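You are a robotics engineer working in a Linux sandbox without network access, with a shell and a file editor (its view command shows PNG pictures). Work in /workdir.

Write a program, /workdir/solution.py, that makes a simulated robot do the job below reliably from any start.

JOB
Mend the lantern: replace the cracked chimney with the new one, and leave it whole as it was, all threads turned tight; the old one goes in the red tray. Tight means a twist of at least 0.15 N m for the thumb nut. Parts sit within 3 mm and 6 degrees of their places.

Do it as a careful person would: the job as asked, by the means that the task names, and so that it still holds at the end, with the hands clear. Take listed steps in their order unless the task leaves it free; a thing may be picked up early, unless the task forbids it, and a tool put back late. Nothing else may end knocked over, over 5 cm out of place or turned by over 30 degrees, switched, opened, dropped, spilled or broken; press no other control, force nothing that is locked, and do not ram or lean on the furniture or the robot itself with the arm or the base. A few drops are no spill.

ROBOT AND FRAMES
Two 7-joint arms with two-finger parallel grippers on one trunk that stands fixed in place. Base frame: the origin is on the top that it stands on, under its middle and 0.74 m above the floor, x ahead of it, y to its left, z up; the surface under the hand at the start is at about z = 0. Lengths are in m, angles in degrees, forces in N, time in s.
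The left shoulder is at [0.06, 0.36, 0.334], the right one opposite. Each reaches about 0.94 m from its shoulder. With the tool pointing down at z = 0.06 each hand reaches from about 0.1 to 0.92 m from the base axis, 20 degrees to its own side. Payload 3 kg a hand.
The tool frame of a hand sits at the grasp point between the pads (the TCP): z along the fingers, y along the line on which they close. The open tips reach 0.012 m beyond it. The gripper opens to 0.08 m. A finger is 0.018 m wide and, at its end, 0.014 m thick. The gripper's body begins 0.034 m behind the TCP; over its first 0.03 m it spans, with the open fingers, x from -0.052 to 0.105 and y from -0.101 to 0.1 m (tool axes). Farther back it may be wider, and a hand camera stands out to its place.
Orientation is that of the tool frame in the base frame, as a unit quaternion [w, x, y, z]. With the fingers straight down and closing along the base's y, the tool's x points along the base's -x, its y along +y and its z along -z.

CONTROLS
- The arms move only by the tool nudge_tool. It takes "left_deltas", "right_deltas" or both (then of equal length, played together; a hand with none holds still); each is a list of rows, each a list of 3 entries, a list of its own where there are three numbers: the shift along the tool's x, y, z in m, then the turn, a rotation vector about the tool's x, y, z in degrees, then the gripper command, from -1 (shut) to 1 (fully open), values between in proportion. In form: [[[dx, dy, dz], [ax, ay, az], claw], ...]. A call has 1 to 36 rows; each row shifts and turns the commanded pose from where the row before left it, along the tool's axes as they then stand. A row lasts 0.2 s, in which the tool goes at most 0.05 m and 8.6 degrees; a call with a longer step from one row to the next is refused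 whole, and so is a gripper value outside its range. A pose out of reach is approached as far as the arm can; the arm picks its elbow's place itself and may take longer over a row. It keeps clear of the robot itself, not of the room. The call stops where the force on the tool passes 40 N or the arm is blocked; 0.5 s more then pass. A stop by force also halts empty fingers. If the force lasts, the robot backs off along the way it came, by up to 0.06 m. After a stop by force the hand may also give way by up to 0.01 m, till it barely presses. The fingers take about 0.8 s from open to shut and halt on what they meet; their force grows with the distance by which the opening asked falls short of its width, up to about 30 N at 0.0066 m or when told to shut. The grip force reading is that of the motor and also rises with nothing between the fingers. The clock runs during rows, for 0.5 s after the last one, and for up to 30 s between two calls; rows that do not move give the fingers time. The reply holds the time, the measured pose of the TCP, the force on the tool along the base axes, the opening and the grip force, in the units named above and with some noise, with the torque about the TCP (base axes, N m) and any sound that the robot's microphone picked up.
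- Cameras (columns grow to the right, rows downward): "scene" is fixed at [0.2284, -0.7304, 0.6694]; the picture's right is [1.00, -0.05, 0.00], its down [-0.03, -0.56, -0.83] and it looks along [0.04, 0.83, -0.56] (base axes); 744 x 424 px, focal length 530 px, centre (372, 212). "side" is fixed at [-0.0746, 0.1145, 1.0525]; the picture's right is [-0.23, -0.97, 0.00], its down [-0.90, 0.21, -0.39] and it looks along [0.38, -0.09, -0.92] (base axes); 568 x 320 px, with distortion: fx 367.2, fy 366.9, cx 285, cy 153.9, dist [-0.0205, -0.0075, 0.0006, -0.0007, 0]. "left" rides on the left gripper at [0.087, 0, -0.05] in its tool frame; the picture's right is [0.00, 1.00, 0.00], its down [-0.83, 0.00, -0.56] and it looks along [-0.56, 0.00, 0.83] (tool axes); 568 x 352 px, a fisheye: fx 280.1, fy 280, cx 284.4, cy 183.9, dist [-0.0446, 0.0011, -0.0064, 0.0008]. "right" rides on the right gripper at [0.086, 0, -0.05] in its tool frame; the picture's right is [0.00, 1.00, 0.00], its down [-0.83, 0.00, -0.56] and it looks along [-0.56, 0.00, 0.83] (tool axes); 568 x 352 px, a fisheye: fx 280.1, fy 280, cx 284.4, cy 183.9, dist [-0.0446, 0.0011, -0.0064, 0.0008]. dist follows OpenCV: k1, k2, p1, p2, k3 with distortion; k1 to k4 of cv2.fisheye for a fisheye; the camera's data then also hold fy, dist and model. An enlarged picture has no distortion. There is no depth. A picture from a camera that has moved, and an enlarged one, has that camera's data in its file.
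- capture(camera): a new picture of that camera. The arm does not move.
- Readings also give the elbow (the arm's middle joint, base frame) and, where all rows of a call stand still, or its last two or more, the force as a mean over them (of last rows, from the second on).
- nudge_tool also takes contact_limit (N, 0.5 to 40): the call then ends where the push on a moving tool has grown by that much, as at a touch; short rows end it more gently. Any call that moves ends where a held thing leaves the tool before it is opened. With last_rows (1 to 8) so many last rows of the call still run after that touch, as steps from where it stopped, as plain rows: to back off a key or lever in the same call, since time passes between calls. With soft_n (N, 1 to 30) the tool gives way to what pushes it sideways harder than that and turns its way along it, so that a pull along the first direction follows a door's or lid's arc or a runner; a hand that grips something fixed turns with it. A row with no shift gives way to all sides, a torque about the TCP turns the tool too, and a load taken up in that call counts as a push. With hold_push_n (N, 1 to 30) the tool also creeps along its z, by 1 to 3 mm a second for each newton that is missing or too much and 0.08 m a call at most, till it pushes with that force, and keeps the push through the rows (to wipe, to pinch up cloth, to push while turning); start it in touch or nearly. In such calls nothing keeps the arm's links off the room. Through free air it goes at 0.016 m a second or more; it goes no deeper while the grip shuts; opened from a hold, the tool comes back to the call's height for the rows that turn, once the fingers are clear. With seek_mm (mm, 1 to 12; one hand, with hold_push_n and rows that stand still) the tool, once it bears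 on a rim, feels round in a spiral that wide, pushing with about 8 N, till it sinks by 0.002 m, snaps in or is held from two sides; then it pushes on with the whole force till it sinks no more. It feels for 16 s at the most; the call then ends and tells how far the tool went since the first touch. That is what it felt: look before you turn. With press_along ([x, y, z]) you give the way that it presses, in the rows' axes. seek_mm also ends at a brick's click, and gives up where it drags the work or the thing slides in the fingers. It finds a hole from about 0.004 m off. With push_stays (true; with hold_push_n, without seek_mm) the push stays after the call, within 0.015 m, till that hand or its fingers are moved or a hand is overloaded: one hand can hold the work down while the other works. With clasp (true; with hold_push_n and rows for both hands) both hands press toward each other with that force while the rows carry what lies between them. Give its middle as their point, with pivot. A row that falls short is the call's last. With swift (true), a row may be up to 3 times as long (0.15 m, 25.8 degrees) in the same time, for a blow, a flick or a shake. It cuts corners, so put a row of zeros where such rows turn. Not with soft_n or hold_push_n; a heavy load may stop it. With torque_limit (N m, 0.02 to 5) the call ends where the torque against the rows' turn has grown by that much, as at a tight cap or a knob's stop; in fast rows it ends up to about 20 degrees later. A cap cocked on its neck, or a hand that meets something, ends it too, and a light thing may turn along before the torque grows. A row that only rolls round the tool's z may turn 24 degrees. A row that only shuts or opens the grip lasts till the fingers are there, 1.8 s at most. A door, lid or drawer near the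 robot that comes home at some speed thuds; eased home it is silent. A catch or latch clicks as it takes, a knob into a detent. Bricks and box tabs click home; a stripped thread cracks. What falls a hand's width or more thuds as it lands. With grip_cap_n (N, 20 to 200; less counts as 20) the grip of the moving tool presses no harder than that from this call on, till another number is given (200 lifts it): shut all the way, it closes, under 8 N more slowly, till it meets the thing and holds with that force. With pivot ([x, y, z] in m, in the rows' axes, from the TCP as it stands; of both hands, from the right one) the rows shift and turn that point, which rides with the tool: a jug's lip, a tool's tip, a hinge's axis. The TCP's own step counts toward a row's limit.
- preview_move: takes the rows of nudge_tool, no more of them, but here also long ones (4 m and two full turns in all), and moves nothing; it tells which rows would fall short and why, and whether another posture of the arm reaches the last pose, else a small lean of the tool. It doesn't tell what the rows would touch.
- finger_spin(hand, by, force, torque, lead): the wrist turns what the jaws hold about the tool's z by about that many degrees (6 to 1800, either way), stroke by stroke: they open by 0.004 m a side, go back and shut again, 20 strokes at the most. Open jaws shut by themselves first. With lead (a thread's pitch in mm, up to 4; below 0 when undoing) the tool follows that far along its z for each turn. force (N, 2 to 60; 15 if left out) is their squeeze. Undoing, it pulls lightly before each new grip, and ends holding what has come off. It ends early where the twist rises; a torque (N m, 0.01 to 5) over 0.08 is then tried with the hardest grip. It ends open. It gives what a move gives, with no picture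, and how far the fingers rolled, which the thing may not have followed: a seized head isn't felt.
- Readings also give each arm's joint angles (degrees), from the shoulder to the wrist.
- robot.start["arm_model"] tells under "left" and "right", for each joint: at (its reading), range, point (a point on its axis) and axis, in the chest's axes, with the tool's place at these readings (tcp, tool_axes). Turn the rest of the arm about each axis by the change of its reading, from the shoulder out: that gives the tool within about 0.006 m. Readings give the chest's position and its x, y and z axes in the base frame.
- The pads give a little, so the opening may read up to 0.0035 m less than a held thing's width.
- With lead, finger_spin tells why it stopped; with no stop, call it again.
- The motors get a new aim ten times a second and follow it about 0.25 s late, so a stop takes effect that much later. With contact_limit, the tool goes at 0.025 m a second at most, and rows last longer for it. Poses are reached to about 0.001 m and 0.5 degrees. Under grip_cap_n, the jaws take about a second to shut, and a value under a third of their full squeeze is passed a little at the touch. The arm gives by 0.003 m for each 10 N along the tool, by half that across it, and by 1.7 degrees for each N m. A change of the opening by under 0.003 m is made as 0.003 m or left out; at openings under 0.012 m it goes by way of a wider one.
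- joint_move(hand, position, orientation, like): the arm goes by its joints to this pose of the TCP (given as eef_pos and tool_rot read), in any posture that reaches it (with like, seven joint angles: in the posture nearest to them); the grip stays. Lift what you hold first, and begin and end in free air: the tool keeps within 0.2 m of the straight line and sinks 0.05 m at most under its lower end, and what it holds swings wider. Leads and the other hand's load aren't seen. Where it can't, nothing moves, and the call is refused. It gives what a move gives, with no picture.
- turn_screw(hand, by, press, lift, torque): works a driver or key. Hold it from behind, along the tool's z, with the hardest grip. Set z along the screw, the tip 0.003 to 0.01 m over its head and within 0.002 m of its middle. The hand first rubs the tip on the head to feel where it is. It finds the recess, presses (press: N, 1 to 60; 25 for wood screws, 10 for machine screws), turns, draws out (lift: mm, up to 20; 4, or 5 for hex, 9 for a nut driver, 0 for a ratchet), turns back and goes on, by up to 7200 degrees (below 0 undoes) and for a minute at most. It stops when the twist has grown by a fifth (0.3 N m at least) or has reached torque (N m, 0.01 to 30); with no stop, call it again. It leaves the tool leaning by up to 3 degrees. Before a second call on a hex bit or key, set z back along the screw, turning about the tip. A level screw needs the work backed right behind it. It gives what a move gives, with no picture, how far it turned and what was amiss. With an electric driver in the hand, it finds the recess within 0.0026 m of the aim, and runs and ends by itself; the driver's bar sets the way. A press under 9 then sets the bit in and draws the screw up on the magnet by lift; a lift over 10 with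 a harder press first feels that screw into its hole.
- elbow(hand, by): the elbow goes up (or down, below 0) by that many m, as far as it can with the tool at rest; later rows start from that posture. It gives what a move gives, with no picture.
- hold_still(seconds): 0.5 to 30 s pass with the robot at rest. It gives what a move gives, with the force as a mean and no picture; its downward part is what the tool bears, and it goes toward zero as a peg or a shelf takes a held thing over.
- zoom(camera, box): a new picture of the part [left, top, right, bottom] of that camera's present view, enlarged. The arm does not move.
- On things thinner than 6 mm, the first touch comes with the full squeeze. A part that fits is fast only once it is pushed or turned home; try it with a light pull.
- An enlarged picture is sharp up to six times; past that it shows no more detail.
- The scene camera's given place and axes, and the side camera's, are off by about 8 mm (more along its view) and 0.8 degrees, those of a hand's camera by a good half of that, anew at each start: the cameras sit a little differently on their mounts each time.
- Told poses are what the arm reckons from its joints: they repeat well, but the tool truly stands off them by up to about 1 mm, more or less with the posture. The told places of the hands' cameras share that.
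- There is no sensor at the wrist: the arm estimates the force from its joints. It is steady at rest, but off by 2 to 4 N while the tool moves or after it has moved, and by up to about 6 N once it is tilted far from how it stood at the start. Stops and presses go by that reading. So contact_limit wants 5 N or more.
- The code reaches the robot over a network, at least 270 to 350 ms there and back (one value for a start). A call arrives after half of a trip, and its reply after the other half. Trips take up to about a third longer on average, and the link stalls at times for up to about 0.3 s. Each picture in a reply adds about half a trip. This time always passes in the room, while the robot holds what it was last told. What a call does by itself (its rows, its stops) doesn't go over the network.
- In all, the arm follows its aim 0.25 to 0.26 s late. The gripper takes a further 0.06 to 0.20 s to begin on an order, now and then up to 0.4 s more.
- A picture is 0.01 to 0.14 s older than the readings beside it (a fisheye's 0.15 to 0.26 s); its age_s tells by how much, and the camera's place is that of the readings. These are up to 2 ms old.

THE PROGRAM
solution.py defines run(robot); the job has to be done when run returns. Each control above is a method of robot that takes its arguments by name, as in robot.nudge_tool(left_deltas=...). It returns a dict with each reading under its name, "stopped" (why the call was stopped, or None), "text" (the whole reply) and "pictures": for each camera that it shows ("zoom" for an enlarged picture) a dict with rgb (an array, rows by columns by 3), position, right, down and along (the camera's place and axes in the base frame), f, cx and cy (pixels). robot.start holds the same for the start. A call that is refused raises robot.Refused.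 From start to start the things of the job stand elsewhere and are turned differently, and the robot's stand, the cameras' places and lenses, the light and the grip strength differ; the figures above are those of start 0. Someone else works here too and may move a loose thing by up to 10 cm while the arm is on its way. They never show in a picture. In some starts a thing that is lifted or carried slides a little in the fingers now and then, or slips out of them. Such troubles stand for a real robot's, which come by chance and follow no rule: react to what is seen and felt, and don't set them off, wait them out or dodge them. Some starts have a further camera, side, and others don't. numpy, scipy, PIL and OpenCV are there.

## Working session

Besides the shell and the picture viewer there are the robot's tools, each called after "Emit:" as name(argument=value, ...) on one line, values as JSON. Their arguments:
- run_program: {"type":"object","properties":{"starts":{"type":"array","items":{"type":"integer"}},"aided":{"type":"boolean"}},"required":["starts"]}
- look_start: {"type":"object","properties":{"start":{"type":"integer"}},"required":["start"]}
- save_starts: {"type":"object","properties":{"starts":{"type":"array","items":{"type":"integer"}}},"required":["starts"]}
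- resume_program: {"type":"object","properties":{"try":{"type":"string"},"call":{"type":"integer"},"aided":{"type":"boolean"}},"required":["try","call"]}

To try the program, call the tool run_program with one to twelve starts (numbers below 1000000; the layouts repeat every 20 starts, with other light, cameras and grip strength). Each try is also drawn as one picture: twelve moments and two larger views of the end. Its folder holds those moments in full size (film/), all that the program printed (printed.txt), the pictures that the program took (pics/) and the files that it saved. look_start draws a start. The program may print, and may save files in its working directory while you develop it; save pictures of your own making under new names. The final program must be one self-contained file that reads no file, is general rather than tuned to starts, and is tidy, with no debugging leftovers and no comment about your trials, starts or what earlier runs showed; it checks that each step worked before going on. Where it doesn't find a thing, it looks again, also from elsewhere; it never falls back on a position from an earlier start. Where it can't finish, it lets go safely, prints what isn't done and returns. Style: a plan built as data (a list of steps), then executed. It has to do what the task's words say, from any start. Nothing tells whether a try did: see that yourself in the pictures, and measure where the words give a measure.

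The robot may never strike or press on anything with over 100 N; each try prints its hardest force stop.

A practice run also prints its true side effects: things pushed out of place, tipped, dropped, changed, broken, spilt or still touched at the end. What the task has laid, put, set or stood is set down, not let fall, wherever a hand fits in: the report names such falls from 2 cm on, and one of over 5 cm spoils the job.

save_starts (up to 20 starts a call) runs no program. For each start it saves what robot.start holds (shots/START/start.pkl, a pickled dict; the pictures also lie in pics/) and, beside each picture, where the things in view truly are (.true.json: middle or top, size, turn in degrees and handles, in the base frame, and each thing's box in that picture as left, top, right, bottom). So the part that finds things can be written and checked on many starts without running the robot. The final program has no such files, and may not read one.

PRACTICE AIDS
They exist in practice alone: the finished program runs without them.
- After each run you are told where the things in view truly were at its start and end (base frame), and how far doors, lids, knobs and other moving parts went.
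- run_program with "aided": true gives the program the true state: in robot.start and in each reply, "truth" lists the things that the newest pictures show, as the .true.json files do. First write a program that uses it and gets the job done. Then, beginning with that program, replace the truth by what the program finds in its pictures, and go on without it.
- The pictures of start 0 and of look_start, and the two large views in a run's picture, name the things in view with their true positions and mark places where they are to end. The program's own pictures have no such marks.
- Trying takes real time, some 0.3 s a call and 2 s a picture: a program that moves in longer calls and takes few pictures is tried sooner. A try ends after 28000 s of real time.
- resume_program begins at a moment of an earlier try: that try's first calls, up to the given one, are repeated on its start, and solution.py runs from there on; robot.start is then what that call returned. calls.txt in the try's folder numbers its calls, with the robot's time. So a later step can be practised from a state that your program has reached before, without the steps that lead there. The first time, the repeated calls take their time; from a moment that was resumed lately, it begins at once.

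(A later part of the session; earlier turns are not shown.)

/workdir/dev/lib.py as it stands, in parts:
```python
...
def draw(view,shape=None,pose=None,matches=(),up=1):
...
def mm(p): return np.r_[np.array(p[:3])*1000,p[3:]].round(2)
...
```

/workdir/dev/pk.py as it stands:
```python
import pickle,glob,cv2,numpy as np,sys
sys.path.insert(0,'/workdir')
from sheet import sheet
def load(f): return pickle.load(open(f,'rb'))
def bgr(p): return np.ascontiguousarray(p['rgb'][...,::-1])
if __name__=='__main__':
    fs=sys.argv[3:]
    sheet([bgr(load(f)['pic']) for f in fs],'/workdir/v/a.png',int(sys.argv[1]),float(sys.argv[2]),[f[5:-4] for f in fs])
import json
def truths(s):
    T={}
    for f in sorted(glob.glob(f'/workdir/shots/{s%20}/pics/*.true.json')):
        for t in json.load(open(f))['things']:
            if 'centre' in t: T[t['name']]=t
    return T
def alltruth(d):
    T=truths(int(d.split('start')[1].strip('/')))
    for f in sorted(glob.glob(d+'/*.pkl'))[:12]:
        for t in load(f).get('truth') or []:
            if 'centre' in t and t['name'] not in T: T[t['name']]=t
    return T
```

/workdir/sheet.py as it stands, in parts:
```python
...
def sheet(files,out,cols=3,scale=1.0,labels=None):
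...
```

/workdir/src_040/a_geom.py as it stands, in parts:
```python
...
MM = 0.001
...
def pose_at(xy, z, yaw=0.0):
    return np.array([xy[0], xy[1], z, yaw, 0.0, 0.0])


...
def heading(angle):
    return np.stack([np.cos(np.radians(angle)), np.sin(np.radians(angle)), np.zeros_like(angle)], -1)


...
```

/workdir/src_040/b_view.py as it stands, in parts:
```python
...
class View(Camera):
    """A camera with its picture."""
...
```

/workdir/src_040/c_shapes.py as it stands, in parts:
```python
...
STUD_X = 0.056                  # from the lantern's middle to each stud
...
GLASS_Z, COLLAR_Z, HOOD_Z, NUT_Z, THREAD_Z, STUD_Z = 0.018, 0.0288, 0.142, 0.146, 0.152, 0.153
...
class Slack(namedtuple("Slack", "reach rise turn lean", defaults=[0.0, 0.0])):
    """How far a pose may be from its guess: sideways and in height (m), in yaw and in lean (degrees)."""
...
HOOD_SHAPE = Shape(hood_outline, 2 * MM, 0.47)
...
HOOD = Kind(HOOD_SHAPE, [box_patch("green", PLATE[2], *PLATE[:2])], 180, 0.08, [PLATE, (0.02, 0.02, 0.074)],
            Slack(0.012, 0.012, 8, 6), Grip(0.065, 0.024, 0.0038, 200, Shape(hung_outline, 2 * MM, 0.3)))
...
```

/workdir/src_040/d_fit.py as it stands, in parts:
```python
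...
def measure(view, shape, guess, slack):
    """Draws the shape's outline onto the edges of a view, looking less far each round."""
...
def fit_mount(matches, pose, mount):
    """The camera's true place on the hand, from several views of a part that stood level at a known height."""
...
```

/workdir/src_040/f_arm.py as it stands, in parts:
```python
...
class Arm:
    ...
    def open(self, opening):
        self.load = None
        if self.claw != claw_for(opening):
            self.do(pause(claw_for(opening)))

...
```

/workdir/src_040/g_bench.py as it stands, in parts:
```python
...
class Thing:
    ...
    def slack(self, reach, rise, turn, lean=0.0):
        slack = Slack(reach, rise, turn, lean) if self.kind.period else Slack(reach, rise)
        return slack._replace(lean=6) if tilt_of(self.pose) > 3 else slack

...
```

Emit:
run_program(starts=[88,89,90,91,92,93,94,95,96,97,98,99])

```text
start 88: the program ran to its end; ended at 1310 s after 669 calls; force stops 0; side effects: none; picture: runs/040_start88/film.png
truly, at the start (base frame, m): lantern foot middle [0.246, 0.053, 0.077], turned -105.0 degrees; new chimney middle [0.342, -0.269, 0.067], turned -105.0 degrees; lantern hood middle [0.246, 0.053, 0.179], turned -105.0 degrees; thumb nut middle [0.26, 0.107, 0.153], turned -105.0 degrees; thumb nut middle [0.232, -0.001, 0.153], turned -105.0 degrees; cracked chimney middle [0.246, 0.053, 0.08], turned -105.0 degrees; red tray top [0.343, 0.265, 0.005], turned -94.0 degrees; lantern leaflet middle [0.599, -0.026, 0.133], turned -96.0 degrees; spares tray middle [0.32, -0.232, 0.006], turned -105.0 degrees; red tray middle [0.343, 0.265, 0.015], turned -94.0 degrees; blender plug middle [0.733, 0.72, 0.28], turned -90.0 degrees
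truly, at the end (base frame, m): lantern foot middle [0.243, 0.052, 0.077], turned -103.0 degrees; new chimney middle [0.242, 0.052, 0.08], turned -57.0 degrees; lantern hood middle [0.243, 0.051, 0.179], turned -103.0 degrees; thumb nut middle [0.256, 0.107, 0.153], turned 150.0 degrees; thumb nut middle [0.231, -0.003, 0.153], turned 151.0 degrees; cracked chimney middle [0.342, 0.261, 0.067], turned -28.0 degrees; red tray top [0.343, 0.265, 0.005], turned -94.0 degrees; breakfast plate middle [0.345, 0.78, 0.196], turned 0.0 degrees; blender middle [0.59, 0.8, 0.26], turned -90.0 degrees
The second thumb nut bears 0.34 N m.
The first thumb nut bears 0.32 N m.
The lantern is mended.

start 89: the program ran to its end; ended at 1897 s after 903 calls; force stops 0; side effects: none; picture: runs/040_start89/film.png
truly, at the start (base frame, m): lantern foot middle [0.274, 0.017, 0.077], turned -82.0 degrees; new chimney middle [0.343, -0.227, 0.067], turned -74.0 degrees; lantern hood middle [0.274, 0.017, 0.179], turned -82.0 degrees; thumb nut middle [0.265, 0.073, 0.153], turned -82.0 degrees; thumb nut middle [0.282, -0.038, 0.153], turned -82.0 degrees; cracked chimney middle [0.274, 0.017, 0.08], turned -82.0 degrees; red tray top [0.349, 0.271, 0.005], turned -95.0 degrees; lantern leaflet middle [0.582, 0.096, 0.133], turned -95.0 degrees; red tray middle [0.349, 0.271, 0.015], turned -95.0 degrees
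truly, at the end (base frame, m): lantern foot middle [0.273, 0.02, 0.077], turned -82.0 degrees; new chimney middle [0.274, 0.02, 0.08], turned -12.0 degrees; lantern hood middle [0.273, 0.02, 0.179], turned -82.0 degrees; thumb nut middle [0.265, 0.075, 0.153], turned -128.0 degrees; thumb nut middle [0.282, -0.036, 0.153], turned 176.0 degrees; cracked chimney middle [0.348, 0.27, 0.067], turned -26.0 degrees; red tray top [0.349, 0.271, 0.005], turned -95.0 degrees; blender jug middle [0.59, 0.775, 0.438], turned -90.0 degrees; blender middle [0.59, 0.8, 0.26], turned -90.0 degrees
truly, parts that move: blender speed dial turns from 0 (shut) to 120 (open) degrees: 0 at the start, 0 to 0 on the way, 0 at the end
lay the first thumb nut aside: the right arm was stopped: stopped in row 6 (right hand): the held thing left the tool; the commanded pose is now the measured one
start the first thumb nut on its stud: the left arm was stopped: stopped in row 21 (left hand): the held thing left the tool; the commanded pose is now the measured one
The second thumb nut bears 0.33 N m.
The first thumb nut bears 0.26 N m.
The lantern is mended.

start 90: the program ran to its end; ended at 1499 s after 773 calls; force stops 0; side effects: none; picture: runs/040_start90/film.png
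truly, at the start (base frame, m): lantern foot middle [0.285, 0.014, 0.077], turned -114.0 degrees; new chimney middle [0.347, -0.29, 0.067], turned -70.0 degrees; lantern hood middle [0.285, 0.014, 0.179], turned -114.0 degrees; thumb nut middle [0.308, 0.065, 0.153], turned -114.0 degrees; thumb nut middle [0.262, -0.037, 0.153], turned -114.0 degrees; cracked chimney middle [0.285, 0.014, 0.08], turned -114.0 degrees; red tray top [0.309, 0.248, 0.005], turned -82.0 degrees; lantern leaflet middle [0.586, 0.022, 0.133], turned -85.0 degrees
truly, at the end (base frame, m): lantern foot middle [0.28, 0.019, 0.077], turned -109.0 degrees; new chimney middle [0.279, 0.019, 0.08], turned -23.0 degrees; lantern hood middle [0.279, 0.018, 0.179], turned -110.0 degrees; thumb nut middle [0.299, 0.072, 0.153], turned 150.0 degrees; thumb nut middle [0.262, -0.034, 0.153], turned -34.0 degrees; cracked chimney middle [0.308, 0.251, 0.067], turned -101.0 degrees; red tray top [0.309, 0.248, 0.005], turned -82.0 degrees; blender speed dial middle [0.497, 0.8, 0.27], turned to 0.0 degrees (shut 0.0, open 120.0); breakfast plate middle [0.345, 0.78, 0.196], turned 0.0 degrees; blender middle [0.59, 0.8, 0.26], turned -90.0 degrees
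truly, parts that move: blender speed dial turns from 0 (shut) to 120 (open) degrees: 0 at the start, 0 to 0 on the way, 0 at the end
The second thumb nut bears 0.38 N m.
turn the first thumb nut tight: the right hand does not get to its place: stopped in row 2 (right hand): the force on the tool changed by as much as was asked; the commanded pose now lies on the row's line, as far along as the tool got
The first thumb nut bears 0.27 N m.
The lantern is mended.

start 91: the program ran to its end; ended at 1440 s after 717 calls; force stops 0; side effects: none; picture: runs/040_start91/film.png
truly, at the start (base frame, m): lantern foot middle [0.251, -0.019, 0.077], turned -43.0 degrees; new chimney middle [0.355, -0.307, 0.067], turned -98.0 degrees; lantern hood middle [0.251, -0.019, 0.179], turned -43.0 degrees; thumb nut middle [0.21, 0.019, 0.153], turned -43.0 degrees; thumb nut middle [0.292, -0.057, 0.153], turned -43.0 degrees; cracked chimney middle [0.251, -0.019, 0.08], turned -43.0 degrees; red tray top [0.309, 0.263, 0.005], turned -87.0 degrees; lantern leaflet middle [0.607, -0.017, 0.133], turned -87.0 degrees; spares tray middle [0.33, -0.273, 0.006], turned -98.0 degrees; red tray middle [0.309, 0.263, 0.015], turned -87.0 degrees
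truly, at the end (base frame, m): lantern foot middle [0.237, 0.008, 0.077], turned -38.0 degrees; new chimney middle [0.237, 0.007, 0.08], turned -47.0 degrees; lantern hood middle [0.237, 0.008, 0.179], turned -38.0 degrees; thumb nut middle [0.193, 0.043, 0.153], turned -138.0 degrees; thumb nut middle [0.281, -0.026, 0.153], turned -140.0 degrees; cracked chimney middle [0.311, 0.266, 0.067], turned -33.0 degrees; red tray top [0.309, 0.263, 0.005], turned -87.0 degrees; blender speed dial middle [0.497, 0.8, 0.27], turned to 0.0 degrees (shut 0.0, open 120.0); breakfast plate middle [0.345, 0.78, 0.196], turned 0.0 degrees; blender middle [0.59, 0.8, 0.26], turned -90.0 degrees
truly, parts that move: blender speed dial turns from 0 (shut) to 120 (open) degrees: 0 at the start, 0 to 0 on the way, 0 at the end
The second thumb nut bears 0.30 N m.
turn the first thumb nut tight: the first thumb nut has left the fingers
The first thumb nut bears 0.26 N m.
The lantern is mended.

start 92: the program ran to its end; ended at 1230 s after 618 calls; force stops 0; side effects: none; picture: runs/040_start92/film.png
truly, at the start (base frame, m): lantern foot middle [0.505, -0.111, 0.077], turned 71.0 degrees; new chimney middle [0.411, 0.19, 0.067], turned 97.0 degrees; lantern hood middle [0.505, -0.111, 0.179], turned 71.0 degrees; thumb nut middle [0.487, -0.164, 0.153], turned 71.0 degrees; thumb nut middle [0.524, -0.058, 0.153], turned 71.0 degrees; cracked chimney middle [0.505, -0.111, 0.08], turned 71.0 degrees; red tray top [0.378, -0.378, 0.005], turned 105.0 degrees; spares tray middle [0.445, 0.164, 0.006], turned 97.0 degrees; red tray middle [0.378, -0.378, 0.015], turned 105.0 degrees
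truly, at the end (base frame, m): lantern foot middle [0.496, -0.105, 0.077], turned 80.0 degrees; new chimney middle [0.495, -0.106, 0.08], turned 104.0 degrees; lantern hood middle [0.496, -0.104, 0.179], turned 80.0 degrees; thumb nut middle [0.486, -0.16, 0.153], turned -21.0 degrees; thumb nut middle [0.506, -0.05, 0.153], turned -17.0 degrees; cracked chimney middle [0.38, -0.378, 0.067], turned 8.0 degrees; red tray top [0.378, -0.378, 0.005], turned 105.0 degrees
The second thumb nut bears 0.33 N m.
The first thumb nut bears 0.29 N m.
The lantern is mended.

start 93: the program ran to its end; ended at 1359 s after 709 calls; force stops 0; side effects: none; picture: runs/040_start93/film.png
truly, at the start (base frame, m): lantern foot middle [0.456, 0.123, 0.077], turned 156.0 degrees; new chimney middle [0.171, -0.008, 0.067], turned -178.0 degrees; lantern hood middle [0.456, 0.123, 0.179], turned 156.0 degrees; thumb nut middle [0.507, 0.1, 0.153], turned 156.0 degrees; thumb nut middle [0.405, 0.146, 0.153], turned 156.0 degrees; cracked chimney middle [0.456, 0.123, 0.08], turned 156.0 degrees; red tray top [0.73, -0.022, 0.005], turned 179.0 degrees; lantern leaflet middle [0.373, -0.242, 0.133], turned -169.0 degrees; red tray middle [0.73, -0.022, 0.015], turned 179.0 degrees
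truly, at the end (base frame, m): lantern foot middle [0.457, 0.127, 0.077], turned 153.0 degrees; new chimney middle [0.457, 0.128, 0.08], turned -122.0 degrees; lantern hood middle [0.457, 0.128, 0.179], turned 153.0 degrees; thumb nut middle [0.507, 0.101, 0.153], turned 52.0 degrees; thumb nut middle [0.407, 0.152, 0.153], turned -129.0 degrees; cracked chimney middle [0.731, -0.02, 0.067], turned 107.0 degrees; red tray top [0.73, -0.022, 0.005], turned 179.0 degrees
start the first thumb nut on its stud: the right hand does not get to its place: stopped in row 2 (right hand): the force on the tool changed by as much as was asked; the commanded pose now lies on the row's line, as far along as the tool got
The second thumb nut bears 0.29 N m.
The first thumb nut bears 0.32 N m.
The lantern is mended.

start 94: the program ran to its end; ended at 1780 s after 851 calls; force stops 0; side effects: none; picture: runs/040_start94/film.png
truly, at the start (base frame, m): lantern foot middle [0.459, 0.113, 0.077], turned 146.0 degrees; new chimney middle [0.195, -0.018, 0.067], turned -173.0 degrees; lantern hood middle [0.459, 0.113, 0.179], turned 146.0 degrees; thumb nut middle [0.505, 0.081, 0.153], turned 146.0 degrees; thumb nut middle [0.412, 0.144, 0.153], turned 146.0 degrees; cracked chimney middle [0.459, 0.113, 0.08], turned 146.0 degrees; red tray top [0.742, 0.04, 0.005], turned 159.0 degrees; lantern leaflet middle [0.38, -0.245, 0.133], turned 177.0 degrees; red tray middle [0.742, 0.04, 0.015], turned 159.0 degrees
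truly, at the end (base frame, m): lantern foot middle [0.466, 0.118, 0.077], turned 154.0 degrees; new chimney middle [0.467, 0.119, 0.08], turned -15.0 degrees; lantern hood middle [0.465, 0.119, 0.179], turned 154.0 degrees; thumb nut middle [0.516, 0.093, 0.153], turned -154.0 degrees; thumb nut middle [0.416, 0.142, 0.153], turned 49.0 degrees; cracked chimney middle [0.742, 0.037, 0.067], turned 145.0 degrees; red tray top [0.742, 0.04, 0.005], turned 159.0 degrees
seat the new chimney in the lantern: the left arm was stopped: stopped in row 14 (left hand): the held thing left the tool; the commanded pose is now the measured one
start the second thumb nut on its stud: the second thumb nut has left the fingers
start the second thumb nut on its stud: the right hand does not get to its place: stopped in row 2 (right hand): the arm was blocked (forearm on something outside); the commanded pose is now the measured one
The second thumb nut bears 0.29 N m.
The first thumb nut bears 0.27 N m.
The lantern is mended.

start 95: the program ran to its end; ended at 1522 s after 803 calls; force stops 0; side effects: none; picture: runs/040_start95/film.png
truly, at the start (base frame, m): lantern foot middle [0.507, -0.029, 0.077], turned 56.0 degrees; new chimney middle [0.406, 0.222, 0.067], turned 83.0 degrees; lantern hood middle [0.507, -0.029, 0.179], turned 56.0 degrees; thumb nut middle [0.475, -0.076, 0.153], turned 56.0 degrees; thumb nut middle [0.538, 0.017, 0.153], turned 56.0 degrees; cracked chimney middle [0.507, -0.029, 0.08], turned 56.0 degrees; red tray top [0.423, -0.334, 0.005], turned 107.0 degrees; red tray middle [0.423, -0.334, 0.015], turned 107.0 degrees; spares tray middle [0.432, 0.188, 0.006], turned 83.0 degrees
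truly, at the end (base frame, m): lantern foot middle [0.507, -0.028, 0.077], turned 56.0 degrees; new chimney middle [0.508, -0.028, 0.08], turned 60.0 degrees; lantern hood middle [0.508, -0.028, 0.179], turned 56.0 degrees; thumb nut middle [0.476, -0.074, 0.153], turned 132.0 degrees; thumb nut middle [0.539, 0.019, 0.153], turned -48.0 degrees; cracked chimney middle [0.426, -0.332, 0.067], turned 15.0 degrees; red tray top [0.423, -0.334, 0.005], turned 107.0 degrees; breakfast plate middle [0.405, -0.83, 0.196], turned 180.0 degrees; blender middle [0.16, -0.85, 0.26], turned 90.0 degrees
The second thumb nut bears 0.33 N m.
The first thumb nut bears 0.26 N m.
The lantern is mended.

start 96: the program ran to its end; ended at 1287 s after 654 calls; force stops 0; side effects: none; picture: runs/040_start96/film.png
truly, at the start (base frame, m): lantern foot middle [0.209, 0.04, 0.077], turned -76.0 degrees; new chimney middle [0.35, -0.26, 0.067], turned -79.0 degrees; lantern hood middle [0.209, 0.04, 0.179], turned -76.0 degrees; thumb nut middle [0.196, 0.094, 0.153], turned -76.0 degrees; thumb nut middle [0.222, -0.015, 0.153], turned -76.0 degrees; cracked chimney middle [0.209, 0.04, 0.08], turned -76.0 degrees; red tray top [0.329, 0.277, 0.005], turned -81.0 degrees; lantern leaflet middle [0.595, -0.07, 0.133], turned -86.0 degrees; red tray middle [0.329, 0.277, 0.015], turned -81.0 degrees
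truly, at the end (base frame, m): lantern foot middle [0.202, 0.037, 0.077], turned -72.0 degrees; new chimney middle [0.201, 0.037, 0.08], turned 0.0 degrees; lantern hood middle [0.201, 0.036, 0.179], turned -72.0 degrees; thumb nut middle [0.185, 0.091, 0.153], turned 15.0 degrees; thumb nut middle [0.219, -0.016, 0.153], turned -145.0 degrees; cracked chimney middle [0.329, 0.281, 0.067], turned -102.0 degrees; red tray top [0.329, 0.277, 0.005], turned -81.0 degrees; breakfast plate middle [0.345, 0.78, 0.196], turned 0.0 degrees; blender middle [0.59, 0.8, 0.26], turned -90.0 degrees
truly, parts that move: blender speed dial turns from 0 (shut) to 120 (open) degrees: 0 at the start, 0 to 0 on the way, 0 at the end
The second thumb nut bears 0.31 N m.
The first thumb nut bears 0.28 N m.
The lantern is mended.

start 97: the program ran to its end; ended at 1350 s after 691 calls; force stops 0; side effects: none; picture: runs/040_start97/film.png
truly, at the start (base frame, m): lantern foot middle [0.579, 0.01, 0.077], turned 114.0 degrees; new chimney middle [0.419, 0.319, 0.067], turned 76.0 degrees; lantern hood middle [0.579, 0.01, 0.179], turned 114.0 degrees; thumb nut middle [0.602, -0.041, 0.153], turned 114.0 degrees; thumb nut middle [0.557, 0.061, 0.153], turned 114.0 degrees; cracked chimney middle [0.579, 0.01, 0.08], turned 114.0 degrees; red tray top [0.432, -0.233, 0.005], turned 115.0 degrees; red tray middle [0.432, -0.233, 0.015], turned 115.0 degrees; spares tray middle [0.441, 0.283, 0.006], turned 76.0 degrees
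truly, at the end (base frame, m): lantern foot middle [0.582, 0.012, 0.077], turned 113.0 degrees; new chimney middle [0.583, 0.012, 0.08], turned 24.0 degrees; lantern hood middle [0.583, 0.012, 0.179], turned 112.0 degrees; thumb nut middle [0.603, -0.039, 0.153], turned 11.0 degrees; thumb nut middle [0.56, 0.064, 0.153], turned -170.0 degrees; cracked chimney middle [0.435, -0.232, 0.067], turned 99.0 degrees; red tray top [0.432, -0.233, 0.005], turned 115.0 degrees; blender jug middle [0.16, -0.725, 0.438], turned 90.0 degrees; blender speed dial middle [0.253, -0.75, 0.27], turned to 0.0 degrees (shut 0.0, open 120.0); breakfast plate middle [0.405, -0.73, 0.196], turned -180.0 degrees; blender middle [0.16, -0.75, 0.26], turned 90.0 degrees; blender plug middle [0.017, -0.67, 0.28], turned 90.0 degrees; blender cord middle [0.046, -0.686, 0.205]
truly, parts that move: blender speed dial turns from 0 (shut) to 120 (open) degrees: 0 at the start, 0 to 0 on the way, 0 at the end
The second thumb nut bears 0.32 N m.
The first thumb nut bears 0.29 N m.
The lantern is mended.

start 98: the program ran to its end; ended at 2230 s after 1059 calls; force stops 0; side effects: none; picture: runs/040_start98/film.png
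truly, at the start (base frame, m): lantern foot middle [0.442, -0.095, 0.077], turned 89.0 degrees; new chimney middle [0.416, 0.23, 0.067], turned 76.0 degrees; lantern hood middle [0.442, -0.095, 0.179], turned 89.0 degrees; thumb nut middle [0.441, -0.151, 0.153], turned 89.0 degrees; thumb nut middle [0.443, -0.039, 0.153], turned 89.0 degrees; cracked chimney middle [0.442, -0.095, 0.08], turned 89.0 degrees; red tray top [0.341, -0.318, 0.005], turned 82.0 degrees; spares tray middle [0.438, 0.194, 0.006], turned 76.0 degrees; red tray middle [0.341, -0.318, 0.015], turned 82.0 degrees
truly, at the end (base frame, m): lantern foot middle [0.436, -0.096, 0.077], turned 91.0 degrees; new chimney middle [0.436, -0.097, 0.08], turned 18.0 degrees; lantern hood middle [0.435, -0.097, 0.179], turned 91.0 degrees; thumb nut middle [0.437, -0.152, 0.153], turned 167.0 degrees; thumb nut middle [0.434, -0.04, 0.153], turned 77.0 degrees; cracked chimney middle [0.344, -0.317, 0.067], turned 89.0 degrees; red tray top [0.341, -0.318, 0.005], turned 82.0 degrees; blender speed dial middle [0.253, -0.85, 0.27], turned to 0.0 degrees (shut 0.0, open 120.0); breakfast plate middle [0.405, -0.83, 0.196], turned -180.0 degrees; blender middle [0.16, -0.85, 0.26], turned 90.0 degrees
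truly, parts that move: blender speed dial turns from 0 (shut) to 120 (open) degrees: 0 at the start, 0 to 0 on the way, 0 at the end
lay the first thumb nut aside: the first thumb nut has left the fingers
start the first thumb nut on its stud: the fingers did not close on the first thumb nut
start the first thumb nut on its stud: the right arm was stopped: stopped in row 14 (right hand): the held thing left the tool; the commanded pose is now the measured one
start the first thumb nut on its stud: the fingers did not close on the first thumb nut
start the first thumb nut on its stud: the right hand does not get to its place: out of reach
start the first thumb nut on its stud: the right hand does not get to its place: out of reach
start the first thumb nut on its stud: the first thumb nut has left the fingers
start the first thumb nut on its stud: the left arm was stopped: stopped in row 6 (left hand): the held thing left the tool; the commanded pose is now the measured one
The second thumb nut bears 0.25 N m.
The first thumb nut bears 0.31 N m.
The lantern is mended.

start 99: the program ran to its end; ended at 1391 s after 701 calls; force stops 0; side effects: none; picture: runs/040_start99/film.png
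truly, at the start (base frame, m): lantern foot middle [0.512, -0.117, 0.077], turned 119.0 degrees; new chimney middle [0.412, 0.122, 0.067], turned 90.0 degrees; lantern hood middle [0.512, -0.117, 0.179], turned 119.0 degrees; thumb nut middle [0.539, -0.166, 0.153], turned 119.0 degrees; thumb nut middle [0.485, -0.068, 0.153], turned 119.0 degrees; cracked chimney middle [0.512, -0.117, 0.08], turned 119.0 degrees; red tray top [0.436, -0.351, 0.005], turned 101.0 degrees; red tray middle [0.436, -0.351, 0.015], turned 101.0 degrees; spares tray middle [0.442, 0.092, 0.006], turned 90.0 degrees
truly, at the end (base frame, m): lantern foot middle [0.507, -0.119, 0.077], turned 125.0 degrees; new chimney middle [0.507, -0.119, 0.08], turned 100.0 degrees; lantern hood middle [0.507, -0.12, 0.179], turned 125.0 degrees; thumb nut middle [0.54, -0.165, 0.153], turned 24.0 degrees; thumb nut middle [0.475, -0.074, 0.153], turned -153.0 degrees; cracked chimney middle [0.437, -0.354, 0.067], turned 82.0 degrees; red tray top [0.436, -0.351, 0.005], turned 101.0 degrees
The second thumb nut bears 0.31 N m.
The first thumb nut bears 0.25 N m.
The lantern is mended.
```

```bash
cd /workdir && md5sum solution.py && ls runs/040_start91 && head -5 runs/040_start91/calls.txt | cut -c1-200 && ls runs/040_start91/pics | head -4 && ls runs/040_start91/pics | wc -l && cat dev/show.py
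```

```text
4aa3b2ddcb50138466367559bbf98dc2  solution.py
calls.txt
film
film.png
pics
printed.txt
solution.py
1 3.1 s nudge_tool
2 6.4 s nudge_tool
3 6.8 s capture
4 7.5 s capture
5 8.1 s capture
000_left.json
000_left.png
000_right.json
000_right.png
472
# show.py cols scale run idx... [run idx...]   (idx 'e' = last film frame, 'r' suffix = raw)
from lib import *
if os.path.exists('/workdir/v/a.png'): os.remove('/workdir/v/a.png')
ims=[];labs=[]
for a in sys.argv[3:]:
    if 'start' in a: run=a; F=fits_of(run); continue
    if a[0]=='f': ims.append(cv2.resize(cv2.imread(sorted(glob.glob(f'/workdir/runs/{run}/film/*'))[int(a[1:])]),(568,324))); labs.append(a); continue
    i=int(a.rstrip('r')); f=[f for f in F if i in f['pics'] and 'pose' in f and not f.get('agreed')]
    if f and a[-1]!='r':
        f=f[-1]; ims.append(draw(View(picture(run,i),f['mount']),shape_of(f),f['pose'])); labs.append(f"{run[9:]} {i} {f['shape']} {f['q']:.2f}")
    else: ims.append(bgr(picture(run,i))); labs.append(f'{run[9:]} {i}')
sheet(ims,'/workdir/v/a.png',int(sys.argv[1]),float(sys.argv[2]),labs)
```

View /workdir/runs/040_start91/film.png

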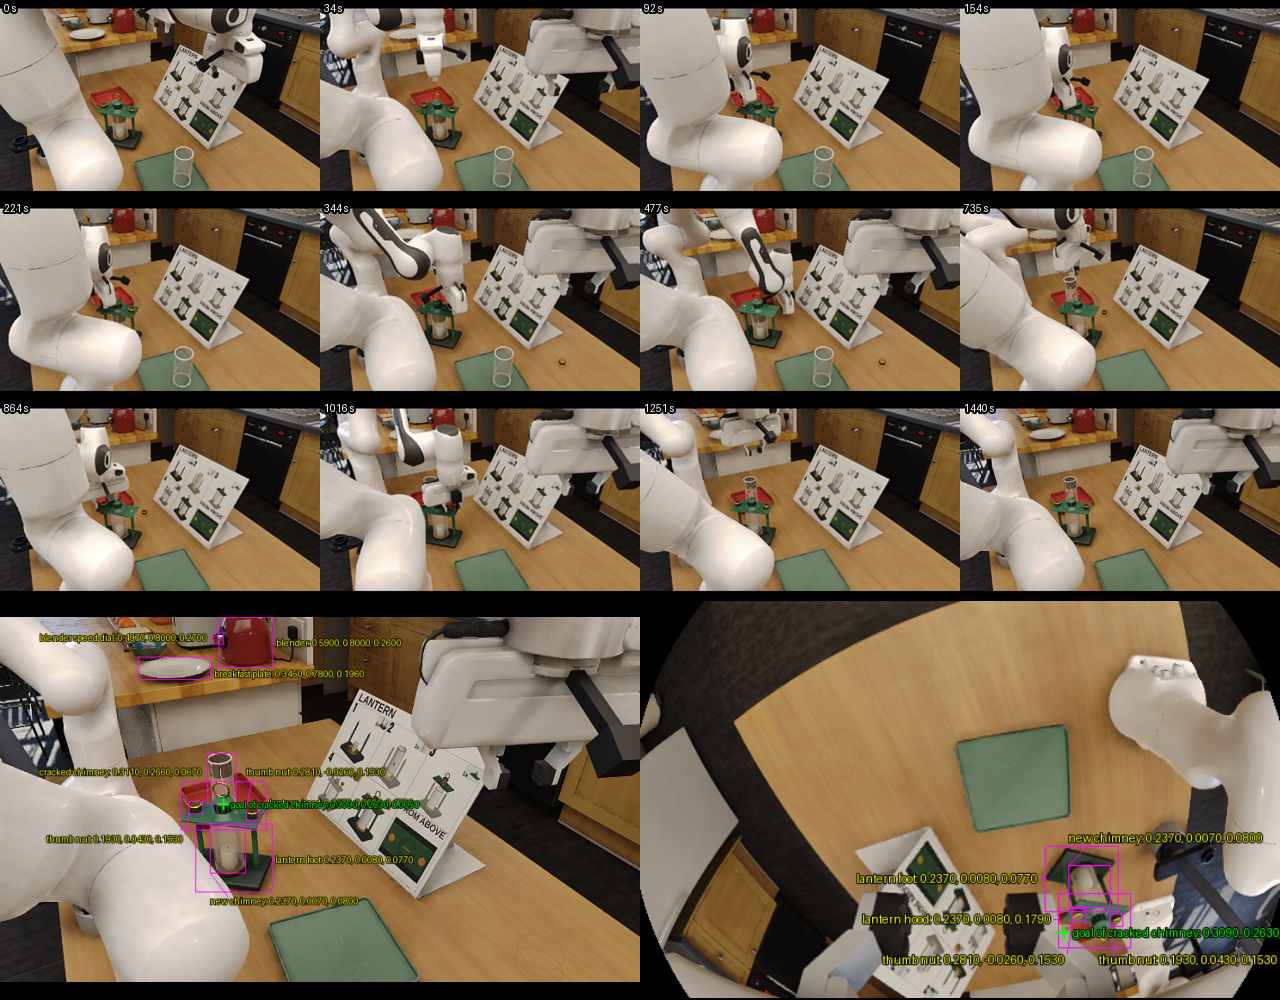

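```bash
cd /workdir && cat > dev/trace.py <<'E'
# trace.py RUN t0 t1 : pictures of a final-build run with the camera's place and their times
import sys,json,glob,os,re,numpy as np
run=sys.argv[1]; t0,t1=map(float,sys.argv[2:4])
calls=[l.split() for l in open(f'/workdir/runs/{run}/calls.txt')]
pics=sorted(p for p in glob.glob(f'/workdir/runs/{run}/pics/*.json') if not os.path.basename(p).startswith('000') and 'true' not in p)
k=0; n=0
for c in calls:
    t=float(c[1])
    if c[3] in('capture','zoom'):
        j=json.load(open(pics[k])); k+=1
        if t0<=t<=t1: print(c[0],c[1],f'+{n}',os.path.basename(pics[k-1])[:-5],(np.array(j['position'])*1000).round(0),'f',round(j['f']))
        n=0
    else: n+=1
E
python3 dev/trace.py 040_start91 1215 1345; cat runs/040_start91/pics/200*.json | head -c 600
```

```text
587 1215.5 +3 643_zoom [233. -68. 216.] f 1151
596 1231.8 +8 652_left [246. 107. 422.] f 280
597 1232.5 +0 653_zoom [246. 108. 422.] f 1349
599 1236.0 +1 655_zoom [267.  57. 354.] f 1492
603 1246.3 +3 659_zoom [328. -65. 352.] f 627
605 1248.8 +1 661_right [283. -95. 420.] f 280
606 1249.6 +0 662_zoom [283. -95. 420.] f 577
607 1250.7 +0 663_zoom [283. -95. 420.] f 997
608 1251.7 +0 665_zoom [283. -95. 420.] f 921
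609 1252.7 +0 666_zoom [283. -95. 420.] f 816
611 1255.4 +1 668_zoom [308. -45. 351.] f 636
613 1260.4 +1 670_zoom [178. -27. 352.] f 1469
615 1265.6 +1 672_right [284. -90. 419.] f 280
616 1266.2 +0 673_zoom [284. -90. 419.] f 1480
618 1269.4 +1 675_zoom [204. -43. 352.] f 1467
621 1277.7 +2 678_zoom [205. -45. 238.] f 1466
622 1278.3 +0 679_zoom [205. -45. 238.] f 1467
624 1280.6 +1 681_zoom [279.  53. 237.] f 1484
633 1301.2 +8 690_zoom [206. -43. 211.] f 1187
635 1303.4 +1 692_zoom [280.  55. 211.] f 1197
640 1316.2 +4 697_zoom [206. -43. 211.] f 1187
642 1318.5 +1 700_zoom [280.  56. 211.] f 1199
651 1339.3 +8 709_zoom [207. -43. 211.] f 1192
653 1341.6 +1 711_zoom [279.  55. 210.] f 1171cat: 'runs/040_start91/pics/200*.json': No such file or directory
```

```bash
cd /workdir && cat > dev/pics.py <<'E'
# pics.py RUN cols width number... -> v/a.png
import sys,glob,cv2,numpy as np
run,cols,wd=sys.argv[1],int(sys.argv[2]),int(sys.argv[3]); ims=[]
for n in sys.argv[4:]:
    im=cv2.imread(glob.glob(f'/workdir/runs/{run}/pics/{int(n):03d}_*.png')[0]); s=wd/max(im.shape[:2]); im=cv2.resize(im,None,fx=s,fy=s,interpolation=cv2.INTER_AREA)
    c=np.zeros((wd,wd,3),np.uint8); c[:im.shape[0],:im.shape[1]]=im[:wd,:wd]; cv2.putText(c,n,(3,16),0,0.55,(0,255,255),2); ims.append(c)
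while len(ims)%cols: ims.append(np.zeros_like(ims[0]))
cv2.imwrite('/workdir/v/a.png',np.vstack([np.hstack(ims[i:i+cols]) for i in range(0,len(ims),cols)]))
E
python3 dev/trace.py 040_start91 1150 1216; sed -n 588,604p runs/040_start91/calls.txt | tr '\n' ';'; python3 dev/pics.py 040_start91 4 300 643 652 653 655 659 661 668 670
```

```text
552 1158.9 +6 607_zoom [303.  38. 213.] f 1163
554 1161.2 +1 609_zoom [217. -48. 214.] f 1165
561 1171.7 +6 616_zoom [302.  39. 213.] f 1163
563 1174.0 +1 618_zoom [217. -47. 213.] f 1164
571 1186.0 +7 626_zoom [304.  39. 213.] f 1163
573 1188.2 +1 629_zoom [217. -46. 213.] f 1164
579 1200.3 +5 635_zoom [314. -75. 350.] f 630
581 1202.8 +1 637_zoom [225. -62. 350.] f 1473
583 1205.8 +1 639_zoom [237. -69. 350.] f 1492
587 1215.5 +3 643_zoom [233. -68. 216.] f 1151
588 1216.9 s nudge_tool;589 1218.1 s nudge_tool;590 1220.0 s nudge_tool;591 1221.3 s nudge_tool;592 1222.6 s nudge_tool;593 1224.0 s nudge_tool;594 1227.9 s nudge_tool;595 1231.4 s nudge_tool;596 1231.8 s capture;597 1232.5 s zoom;598 1235.6 s nudge_tool;599 1236.0 s zoom;600 1241.1 s nudge_tool;601 1242.4 s nudge_tool;602 1245.9 s nudge_tool;603 1246.3 s zoom;604 1248.5 s nudge_tool;
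```

View /workdir/v/a.png

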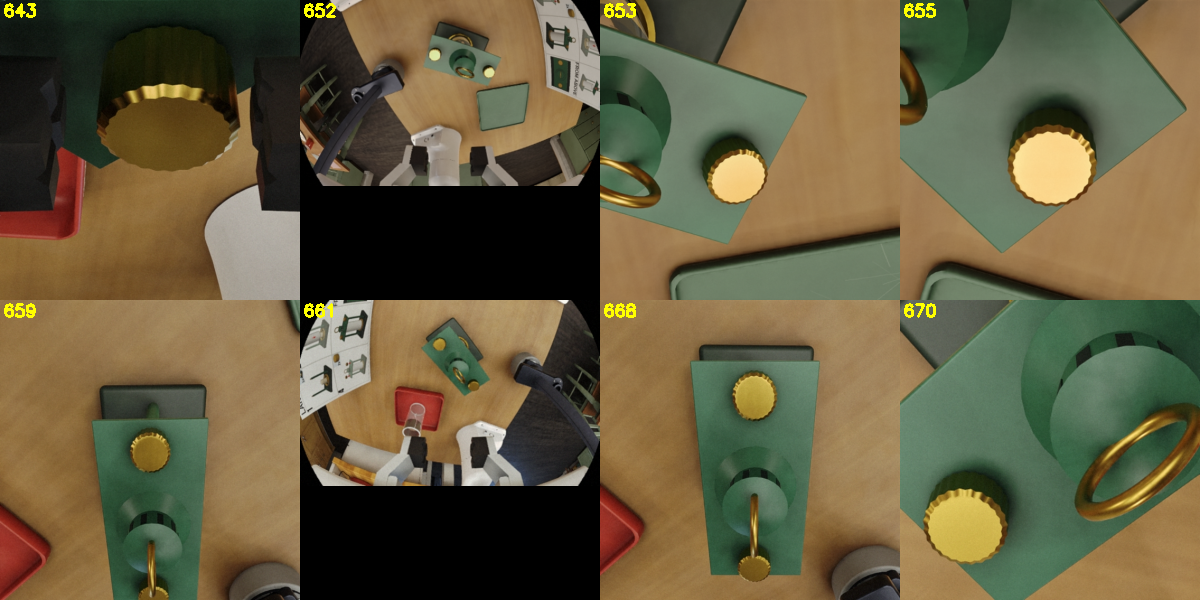

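```bash
cd /workdir && python3 dev/trace.py 040_start91 0 75; sed -n 1,40p dev/lib.py | cut -c1-200
```

```text
3 6.8 +2 004_left [400. 487. 502.] f 280
4 7.5 +0 005_right [ 400. -486.  500.] f 280
5 8.1 +0 006_scene [  41. -721.  646.] f 554
6 8.7 +0 007_side [  12.  -62. 1048.] f 377
10 19.6 +3 012_zoom [187.  37. 354.] f 634
12 23.1 +1 015_zoom [283.  59. 343.] f 474
14 27.1 +1 018_zoom [167.   3. 342.] f 505
16 29.8 +1 020_zoom [258.  81. 413.] f 665
18 34.8 +1 023_zoom [335. -45. 342.] f 530
20 37.5 +1 025_zoom [330.  20. 322.] f 447
25 49.3 +4 032_zoom [316. -78. 352.] f 624
27 51.6 +1 034_zoom [ 278. -102.  340.] f 526
29 55.6 +1 037_zoom [338.   6. 340.] f 481
31 58.3 +1 039_zoom [ 305. -105.  409.] f 672
33 63.4 +1 042_zoom [172. -42. 340.] f 481
35 66.2 +1 044_zoom [211. -94. 320.] f 442
38 70.9 +2 048_zoom [317. -77. 352.] f 636
40 73.7 +1 050_zoom [215. -66. 352.] f 1466
import sys; sys.path.insert(0,'/workdir/dev')
from pk import *
import os,time
for _f in sorted(glob.glob('/workdir/src/[a-e]_*.py')): exec(open(_f).read())
tumbled_outline, lying_outline, on_edge_outline = (k.shape.outline for k in (LYING_HOOD, LYING_CHIMNEY, NUT_ON_EDGE))
np.set_printoptions(precision=3,suppress=True,linewidth=200)
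def draw(view,shape=None,pose=None,matches=(),up=1):
    im=cv2.resize(bgr(view.picture),None,fx=up,fy=up,interpolation=cv2.INTER_CUBIC)
    q=lambda u:tuple(int(v) for v in np.round(((np.clip(u,-5000,5000)+0.5)*up-0.5)*16))
    if shape:
        for u in outline_in(view,shape,pose)[1]: cv2.circle(im,q(u),12,(255,0,255),-1,cv2.LINE_AA,4)
    for m in matches:
        if m.view is view:
            for u,w in zip(m.pixels,m.weights):
                if w>0.2: cv2.circle(im,q(u),8,(255,255,0),-1,cv2.LINE_AA,4)
    return im
def mm(p): return np.r_[np.array(p[:3])*1000,p[3:]].round(2)
def picture(run,idx):
    fs=[f for f in sorted(glob.glob(f'/workdir/runs/{run}/pics/*.png'),key=lambda f:int(os.path.basename(f).split('_')[0])) if '/000_' not in f]
    f=fs[idx-1]; j=json.load(open(f[:-4]+'.json'))
    p={k:(np.array(v) if isinstance(v,list) else v) for k,v in j.items()}; p['rgb']=cv2.imread(f)[...,::-1].copy(); return p
def fits_of(run): return load(f'/workdir/runs/{run}/fits.pkl')
def views_of(run,f): return [View(picture(run,i),f['mount']) for i in f['pics']]
def shape_of(f): return Shape(globals()[f['shape']+'_outline'],f['cell'],0)
def refit(run,f): return measure(views_of(run,f)[-1],shape_of(f),f['guess'],Slack(*f['slack']))
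```

```bash
cd /workdir && cat > dev/rep91.py <<'E'
from lib import *
def P(run,n):
    f=glob.glob(f'/workdir/runs/{run}/pics/{n:03d}_*.png')[0]; j=json.load(open(f[:-4]+'.json'))
    p={k:(np.array(v) if isinstance(v,list) else v) for k,v in j.items()}; p['rgb']=cv2.imread(f)[...,::-1].copy(); return p
def mount_of(run,ns,pose):
    mount=np.zeros(6); matches=[]
    for n in ns:
        fit=measure(View(P(run,n),mount),HOOD_SHAPE,pose,Slack(0.018,0.01,3,1)); matches.append(fit.match)
        pose,mount=fit_mount(matches,pose_at(pose,HOOD_Z,pose[3]),mount)
    return mount
if __name__=='__main__':
    run='040_start91'; m=mount_of(run,[34,37,39,42,44],pose_at((0.251,-0.019),HOOD_Z,-43)); print(mm(m))
    v=View(P(run,635),m)
    for rise in (3*MM,0.012):
        f=measure(v,HOOD_SHAPE,pose_at((0.25,-0.016),HOOD_Z,-40),HOOD.slack._replace(rise=rise)); print('hood',mm(f.pose),round(f.quality,2))
    seat=f.pose[:3]-STUD_X*heading(f.pose[3]); print('seat',mm(seat))
    ims=[]
    for n in (637,639):
      v=View(P(run,n),m)
      for name in ('UPTURNED_NUT','NUT','NUT_ON_EDGE','LEANING_NUT'):
        k=globals()[name]
        for rise in (3*MM,0.012):
            f=measure(v,k.shape,pose_at(seat,NUT_Z+MM),k.slack._replace(rise=rise)); print(n,name,rise,mm(f.pose),round(f.quality,2),round(f.quality-k.shape.sure,2))
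            if rise>0.01 and name in('NUT','LEANING_NUT'): ims.append(draw(v,k.shape,f.pose))
    sheet(ims,'/workdir/v/a.png',4,0.55)
E
cd dev && python3 rep91.py
```

```text
[ 1.6   2.43 -4.09 -0.55 -0.17  0.05]
hood [260.77 -12.62 142.29 -37.8   -0.14  -0.17] 0.75
hood [260.77 -12.62 142.3  -37.81  -0.15  -0.18] 0.75
seat [216.53  21.71 142.3 ]
637 UPTURNED_NUT 0.003 [217.43  21.16 148.9    0.     0.     0.  ] 0.4 -0.1
637 UPTURNED_NUT 0.012 [217.11  15.33 161.06   0.     0.     0.  ] 0.54 0.04
637 NUT 0.003 [216.62  21.79 148.04   0.     0.     0.  ] 0.78 0.23
637 NUT 0.012 [216.64  21.9  147.78   0.     0.     0.  ] 0.77 0.22
637 NUT_ON_EDGE 0.003 [216.37  23.22 142.49 -82.1    0.     0.  ] 0.44 -0.14
637 NUT_ON_EDGE 0.012 [216.32  25.11 138.28 -82.54   0.     0.  ] 0.47 -0.11
637 LEANING_NUT 0.003 [218.5   24.32 151.97   0.    -3.72  19.95] 0.51 -0.14
637 LEANING_NUT 0.012 [217.66  20.14 156.41   0.    -0.34  11.23] 0.51 -0.14
639 UPTURNED_NUT 0.003 [217.8   20.88 148.99   0.     0.     0.  ] 0.45 -0.05
639 UPTURNED_NUT 0.012 [218.22  14.93 160.64   0.     0.     0.  ] 0.47 -0.03
639 NUT 0.003 [217.17  21.39 148.74   0.     0.     0.  ] 0.61 0.06
639 NUT 0.012 [218.73  15.37 159.87   0.     0.     0.  ] 0.45 -0.1
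639 NUT_ON_EDGE 0.003 [217.74  22.15 143.13  76.2    0.     0.  ] 0.43 -0.15
639 NUT_ON_EDGE 0.012 [215.03  30.13 128.9  -74.84   0.     0.  ] 0.41 -0.17
639 LEANING_NUT 0.003 [216.88  20.68 152.08   0.     3.5    8.23] 0.7 0.05
639 LEANING_NUT 0.012 [216.97  20.33 153.01   0.     3.34   8.59] 0.69 0.04
```

View /workdir/v/a.png

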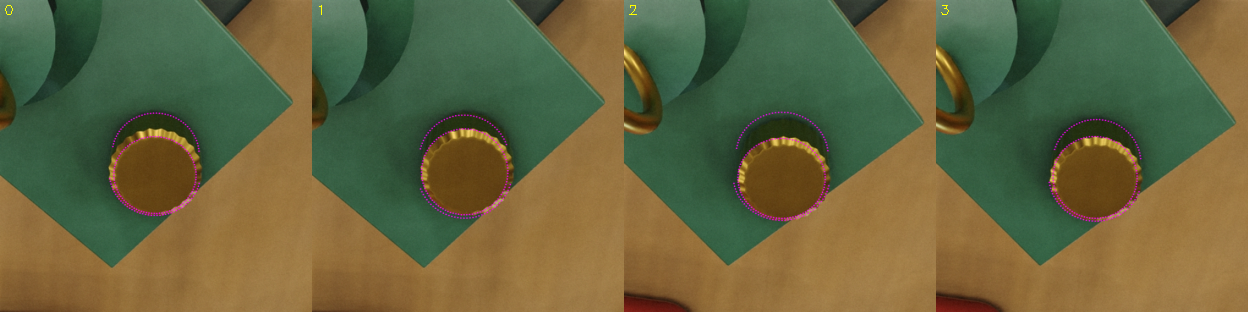

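```bash
cd /workdir && python3 dev/trace.py 040_start90 1200 1420 | awk '$NF<1100 || substr($3,2)+0>8 || $(NF-2)+0>230' | head -24; echo; python3 dev/trace.py 040_start94 1150 1560 | awk '$NF<1100 || $(NF-2)+0>230' | head -60
```

```text
662 1319.3 +5 720_zoom [248. -63. 351.] f 612
664 1322.0 +1 722_zoom [334.  -4. 352.] f 1473
667 1332.5 +2 725_zoom [218.  33. 238.] f 1327
668 1333.1 +0 726_zoom [218.  33. 238.] f 1398
670 1335.3 +1 728_zoom [331. -11. 238.] f 1420
676 1343.7 +5 734_zoom [247. -63. 352.] f 607
678 1346.3 +1 736_zoom [220.  36. 353.] f 1488
680 1353.7 +1 738_zoom [221.  35. 238.] f 1296
681 1354.2 +0 739_zoom [221.  35. 238.] f 1415
683 1356.4 +1 741_zoom [333. -10. 239.] f 1427
690 1370.7 +6 748_zoom [222.  36. 212.] f 1073
692 1372.9 +1 750_zoom [335. -10. 213.] f 1073
697 1385.8 +4 755_zoom [222.  34. 212.] f 1078
699 1388.1 +1 757_zoom [335. -10. 213.] f 1075
704 1400.5 +4 763_zoom [221.  34. 212.] f 1078
706 1402.7 +1 765_zoom [334. -10. 213.] f 1075
713 1412.5 +6 772_zoom [222.  35. 211.] f 1075
715 1414.7 +1 774_zoom [336.  -9. 212.] f 1078

510 1152.2 +10 564_zoom [584. 152. 354.] f 1320
513 1157.0 +2 567_zoom [667. 135. 354.] f 1329
515 1159.4 +1 569_zoom [546. 130. 354.] f 1320
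534 1216.8 +18 589_zoom [543. 334. 354.] f 1320
537 1232.4 +2 592_zoom [545. 332.  67.] f 1093
543 1244.0 +5 598_zoom [389. 159. 354.] f 618
544 1244.6 +0 599_zoom [389. 159. 354.] f 1026
547 1252.5 +2 602_zoom [488. 172. 242.] f 1500
549 1254.7 +1 604_zoom [427.  66. 242.] f 1502
550 1255.2 +0 605_zoom [427.  66. 243.] f 1026
558 1268.1 +7 614_zoom [427.  63. 219.] f 1026
562 1274.9 +3 618_zoom [487. 171. 219.] f 1088
564 1277.2 +1 620_zoom [428.  65. 218.] f 1090
567 1285.6 +2 623_zoom [487. 170. 218.] f 1090
569 1287.8 +1 625_zoom [428.  64. 218.] f 1088
574 1298.6 +4 630_zoom [487. 172. 217.] f 1089
576 1300.8 +1 632_zoom [428.  64. 216.] f 1090
578 1308.5 +1 634_zoom [488. 171. 216.] f 1073
580 1310.7 +1 636_zoom [428.  65. 217.] f 1088
584 1320.3 +3 640_zoom [488. 172. 216.] f 1090
586 1322.7 +1 642_zoom [429.  66. 216.] f 1090
590 1332.8 +3 646_zoom [489. 172. 215.] f 1090
592 1335.0 +1 649_zoom [429.  66. 215.] f 1089
594 1342.8 +1 651_zoom [489. 172. 215.] f 1069
596 1345.1 +1 653_zoom [429.  66. 215.] f 1090
600 1354.4 +3 657_zoom [490. 173. 215.] f 1090
602 1356.8 +1 659_zoom [429.  66. 215.] f 1088
605 1365.5 +2 662_zoom [490. 173. 215.] f 1090
607 1367.9 +1 664_zoom [431.  66. 215.] f 1089
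611 1378.2 +3 668_zoom [490. 174. 214.] f 1090
613 1380.5 +1 670_zoom [430.  67. 213.] f 1092
618 1391.5 +4 675_zoom [490. 174. 213.] f 1070
620 1393.6 +1 677_zoom [431.  68. 213.] f 1089
627 1410.7 +6 685_zoom [491. 175. 213.] f 1089
629 1412.9 +1 687_zoom [432.  69. 213.] f 1090
634 1424.8 +4 692_zoom [491. 175. 213.] f 1090
636 1427.1 +1 694_zoom [431.  68. 213.] f 1090
644 1440.8 +7 702_zoom [492. 174. 214.] f 1090
646 1443.1 +1 704_zoom [433.  68. 213.] f 1086
653 1457.5 +6 711_zoom [492. 175. 213.] f 1090
655 1459.8 +1 713_zoom [433.  68. 212.] f 1088
663 1471.6 +7 721_zoom [491. 174. 213.] f 1073
665 1473.8 +1 723_zoom [433.  68. 212.] f 1088
673 1485.4 +7 732_zoom [491. 175. 214.] f 1088
675 1487.7 +1 734_zoom [432.  69. 213.] f 1089
682 1498.6 +6 741_zoom [492. 175. 213.] f 1090
684 1500.9 +1 743_zoom [433.  69. 213.] f 1089
691 1511.5 +6 750_zoom [492. 175. 213.] f 1072
693 1513.8 +1 752_zoom [434.  68. 213.] f 1086
700 1524.5 +6 759_zoom [492. 176. 213.] f 1090
702 1526.7 +1 761_zoom [434.  69. 213.] f 1089
709 1537.2 +6 768_zoom [493. 176. 212.] f 1072
711 1539.4 +1 770_zoom [434.  70. 213.] f 1088
718 1549.8 +6 777_zoom [492. 176. 213.] f 1072
720 1552.2 +1 779_zoom [434.  70. 213.] f 1088
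```

```bash
cd /workdir && python3 dev/trace.py 040_start94 1085 1150 | tail -14; sed -n 503,534p runs/040_start94/calls.txt | awk '{printf "%s:%s:%s ",$1,$2,substr($4,1,4)}'; ls runs/040_start94/film | tr '\n' ' '; python3 dev/pics.py 040_start94 4 300 564 567 569 589 && cp v/a.png v/b.png && python3 dev/pics.py 040_start90 4 300 722 725 726 728 && python3 -c "
import cv2,numpy as np; cv2.imwrite('/workdir/v/a.png',np.vstack([cv2.imread('/workdir/v/b.png'),cv2.imread('/workdir/v/a.png')]))"
```

```text
499 1111.6 +11 552_zoom [585. 155. 352.] f 1338
503:1134.8:nudg 504:1136.3:nudg 505:1138.5:nudg 506:1141.4:join 507:1144.5:nudg 508:1148.9:nudg 509:1151.8:nudg 510:1152.2:zoom 511:1154.2:prev 512:1156.7:nudg 513:1157.0:zoom 514:1159.0:nudg 515:1159.4:zoom 516:1162.8:nudg 517:1164.3:nudg 518:1176.7:nudg 519:1177.7:nudg 520:1179.4:nudg 521:1181.5:nudg 522:1182.0:prev 523:1185.5:nudg 524:1188.4:nudg 525:1189.4:nudg 526:1200.8:nudg 527:1204.2:nudg 528:1205.5:nudg 529:1207.1:nudg 530:1209.3:nudg 531:1210.8:nudg 532:1213.4:join 533:1216.5:nudg 534:1216.8:zoom 00_0s.png 01_46s.png 02_89s.png 03_170s.png 04_279s.png 05_390s.png 06_617s.png 07_815s.png 08_1020s.png 09_1268s.png 10_1482s.png 11_1780s.png 
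```

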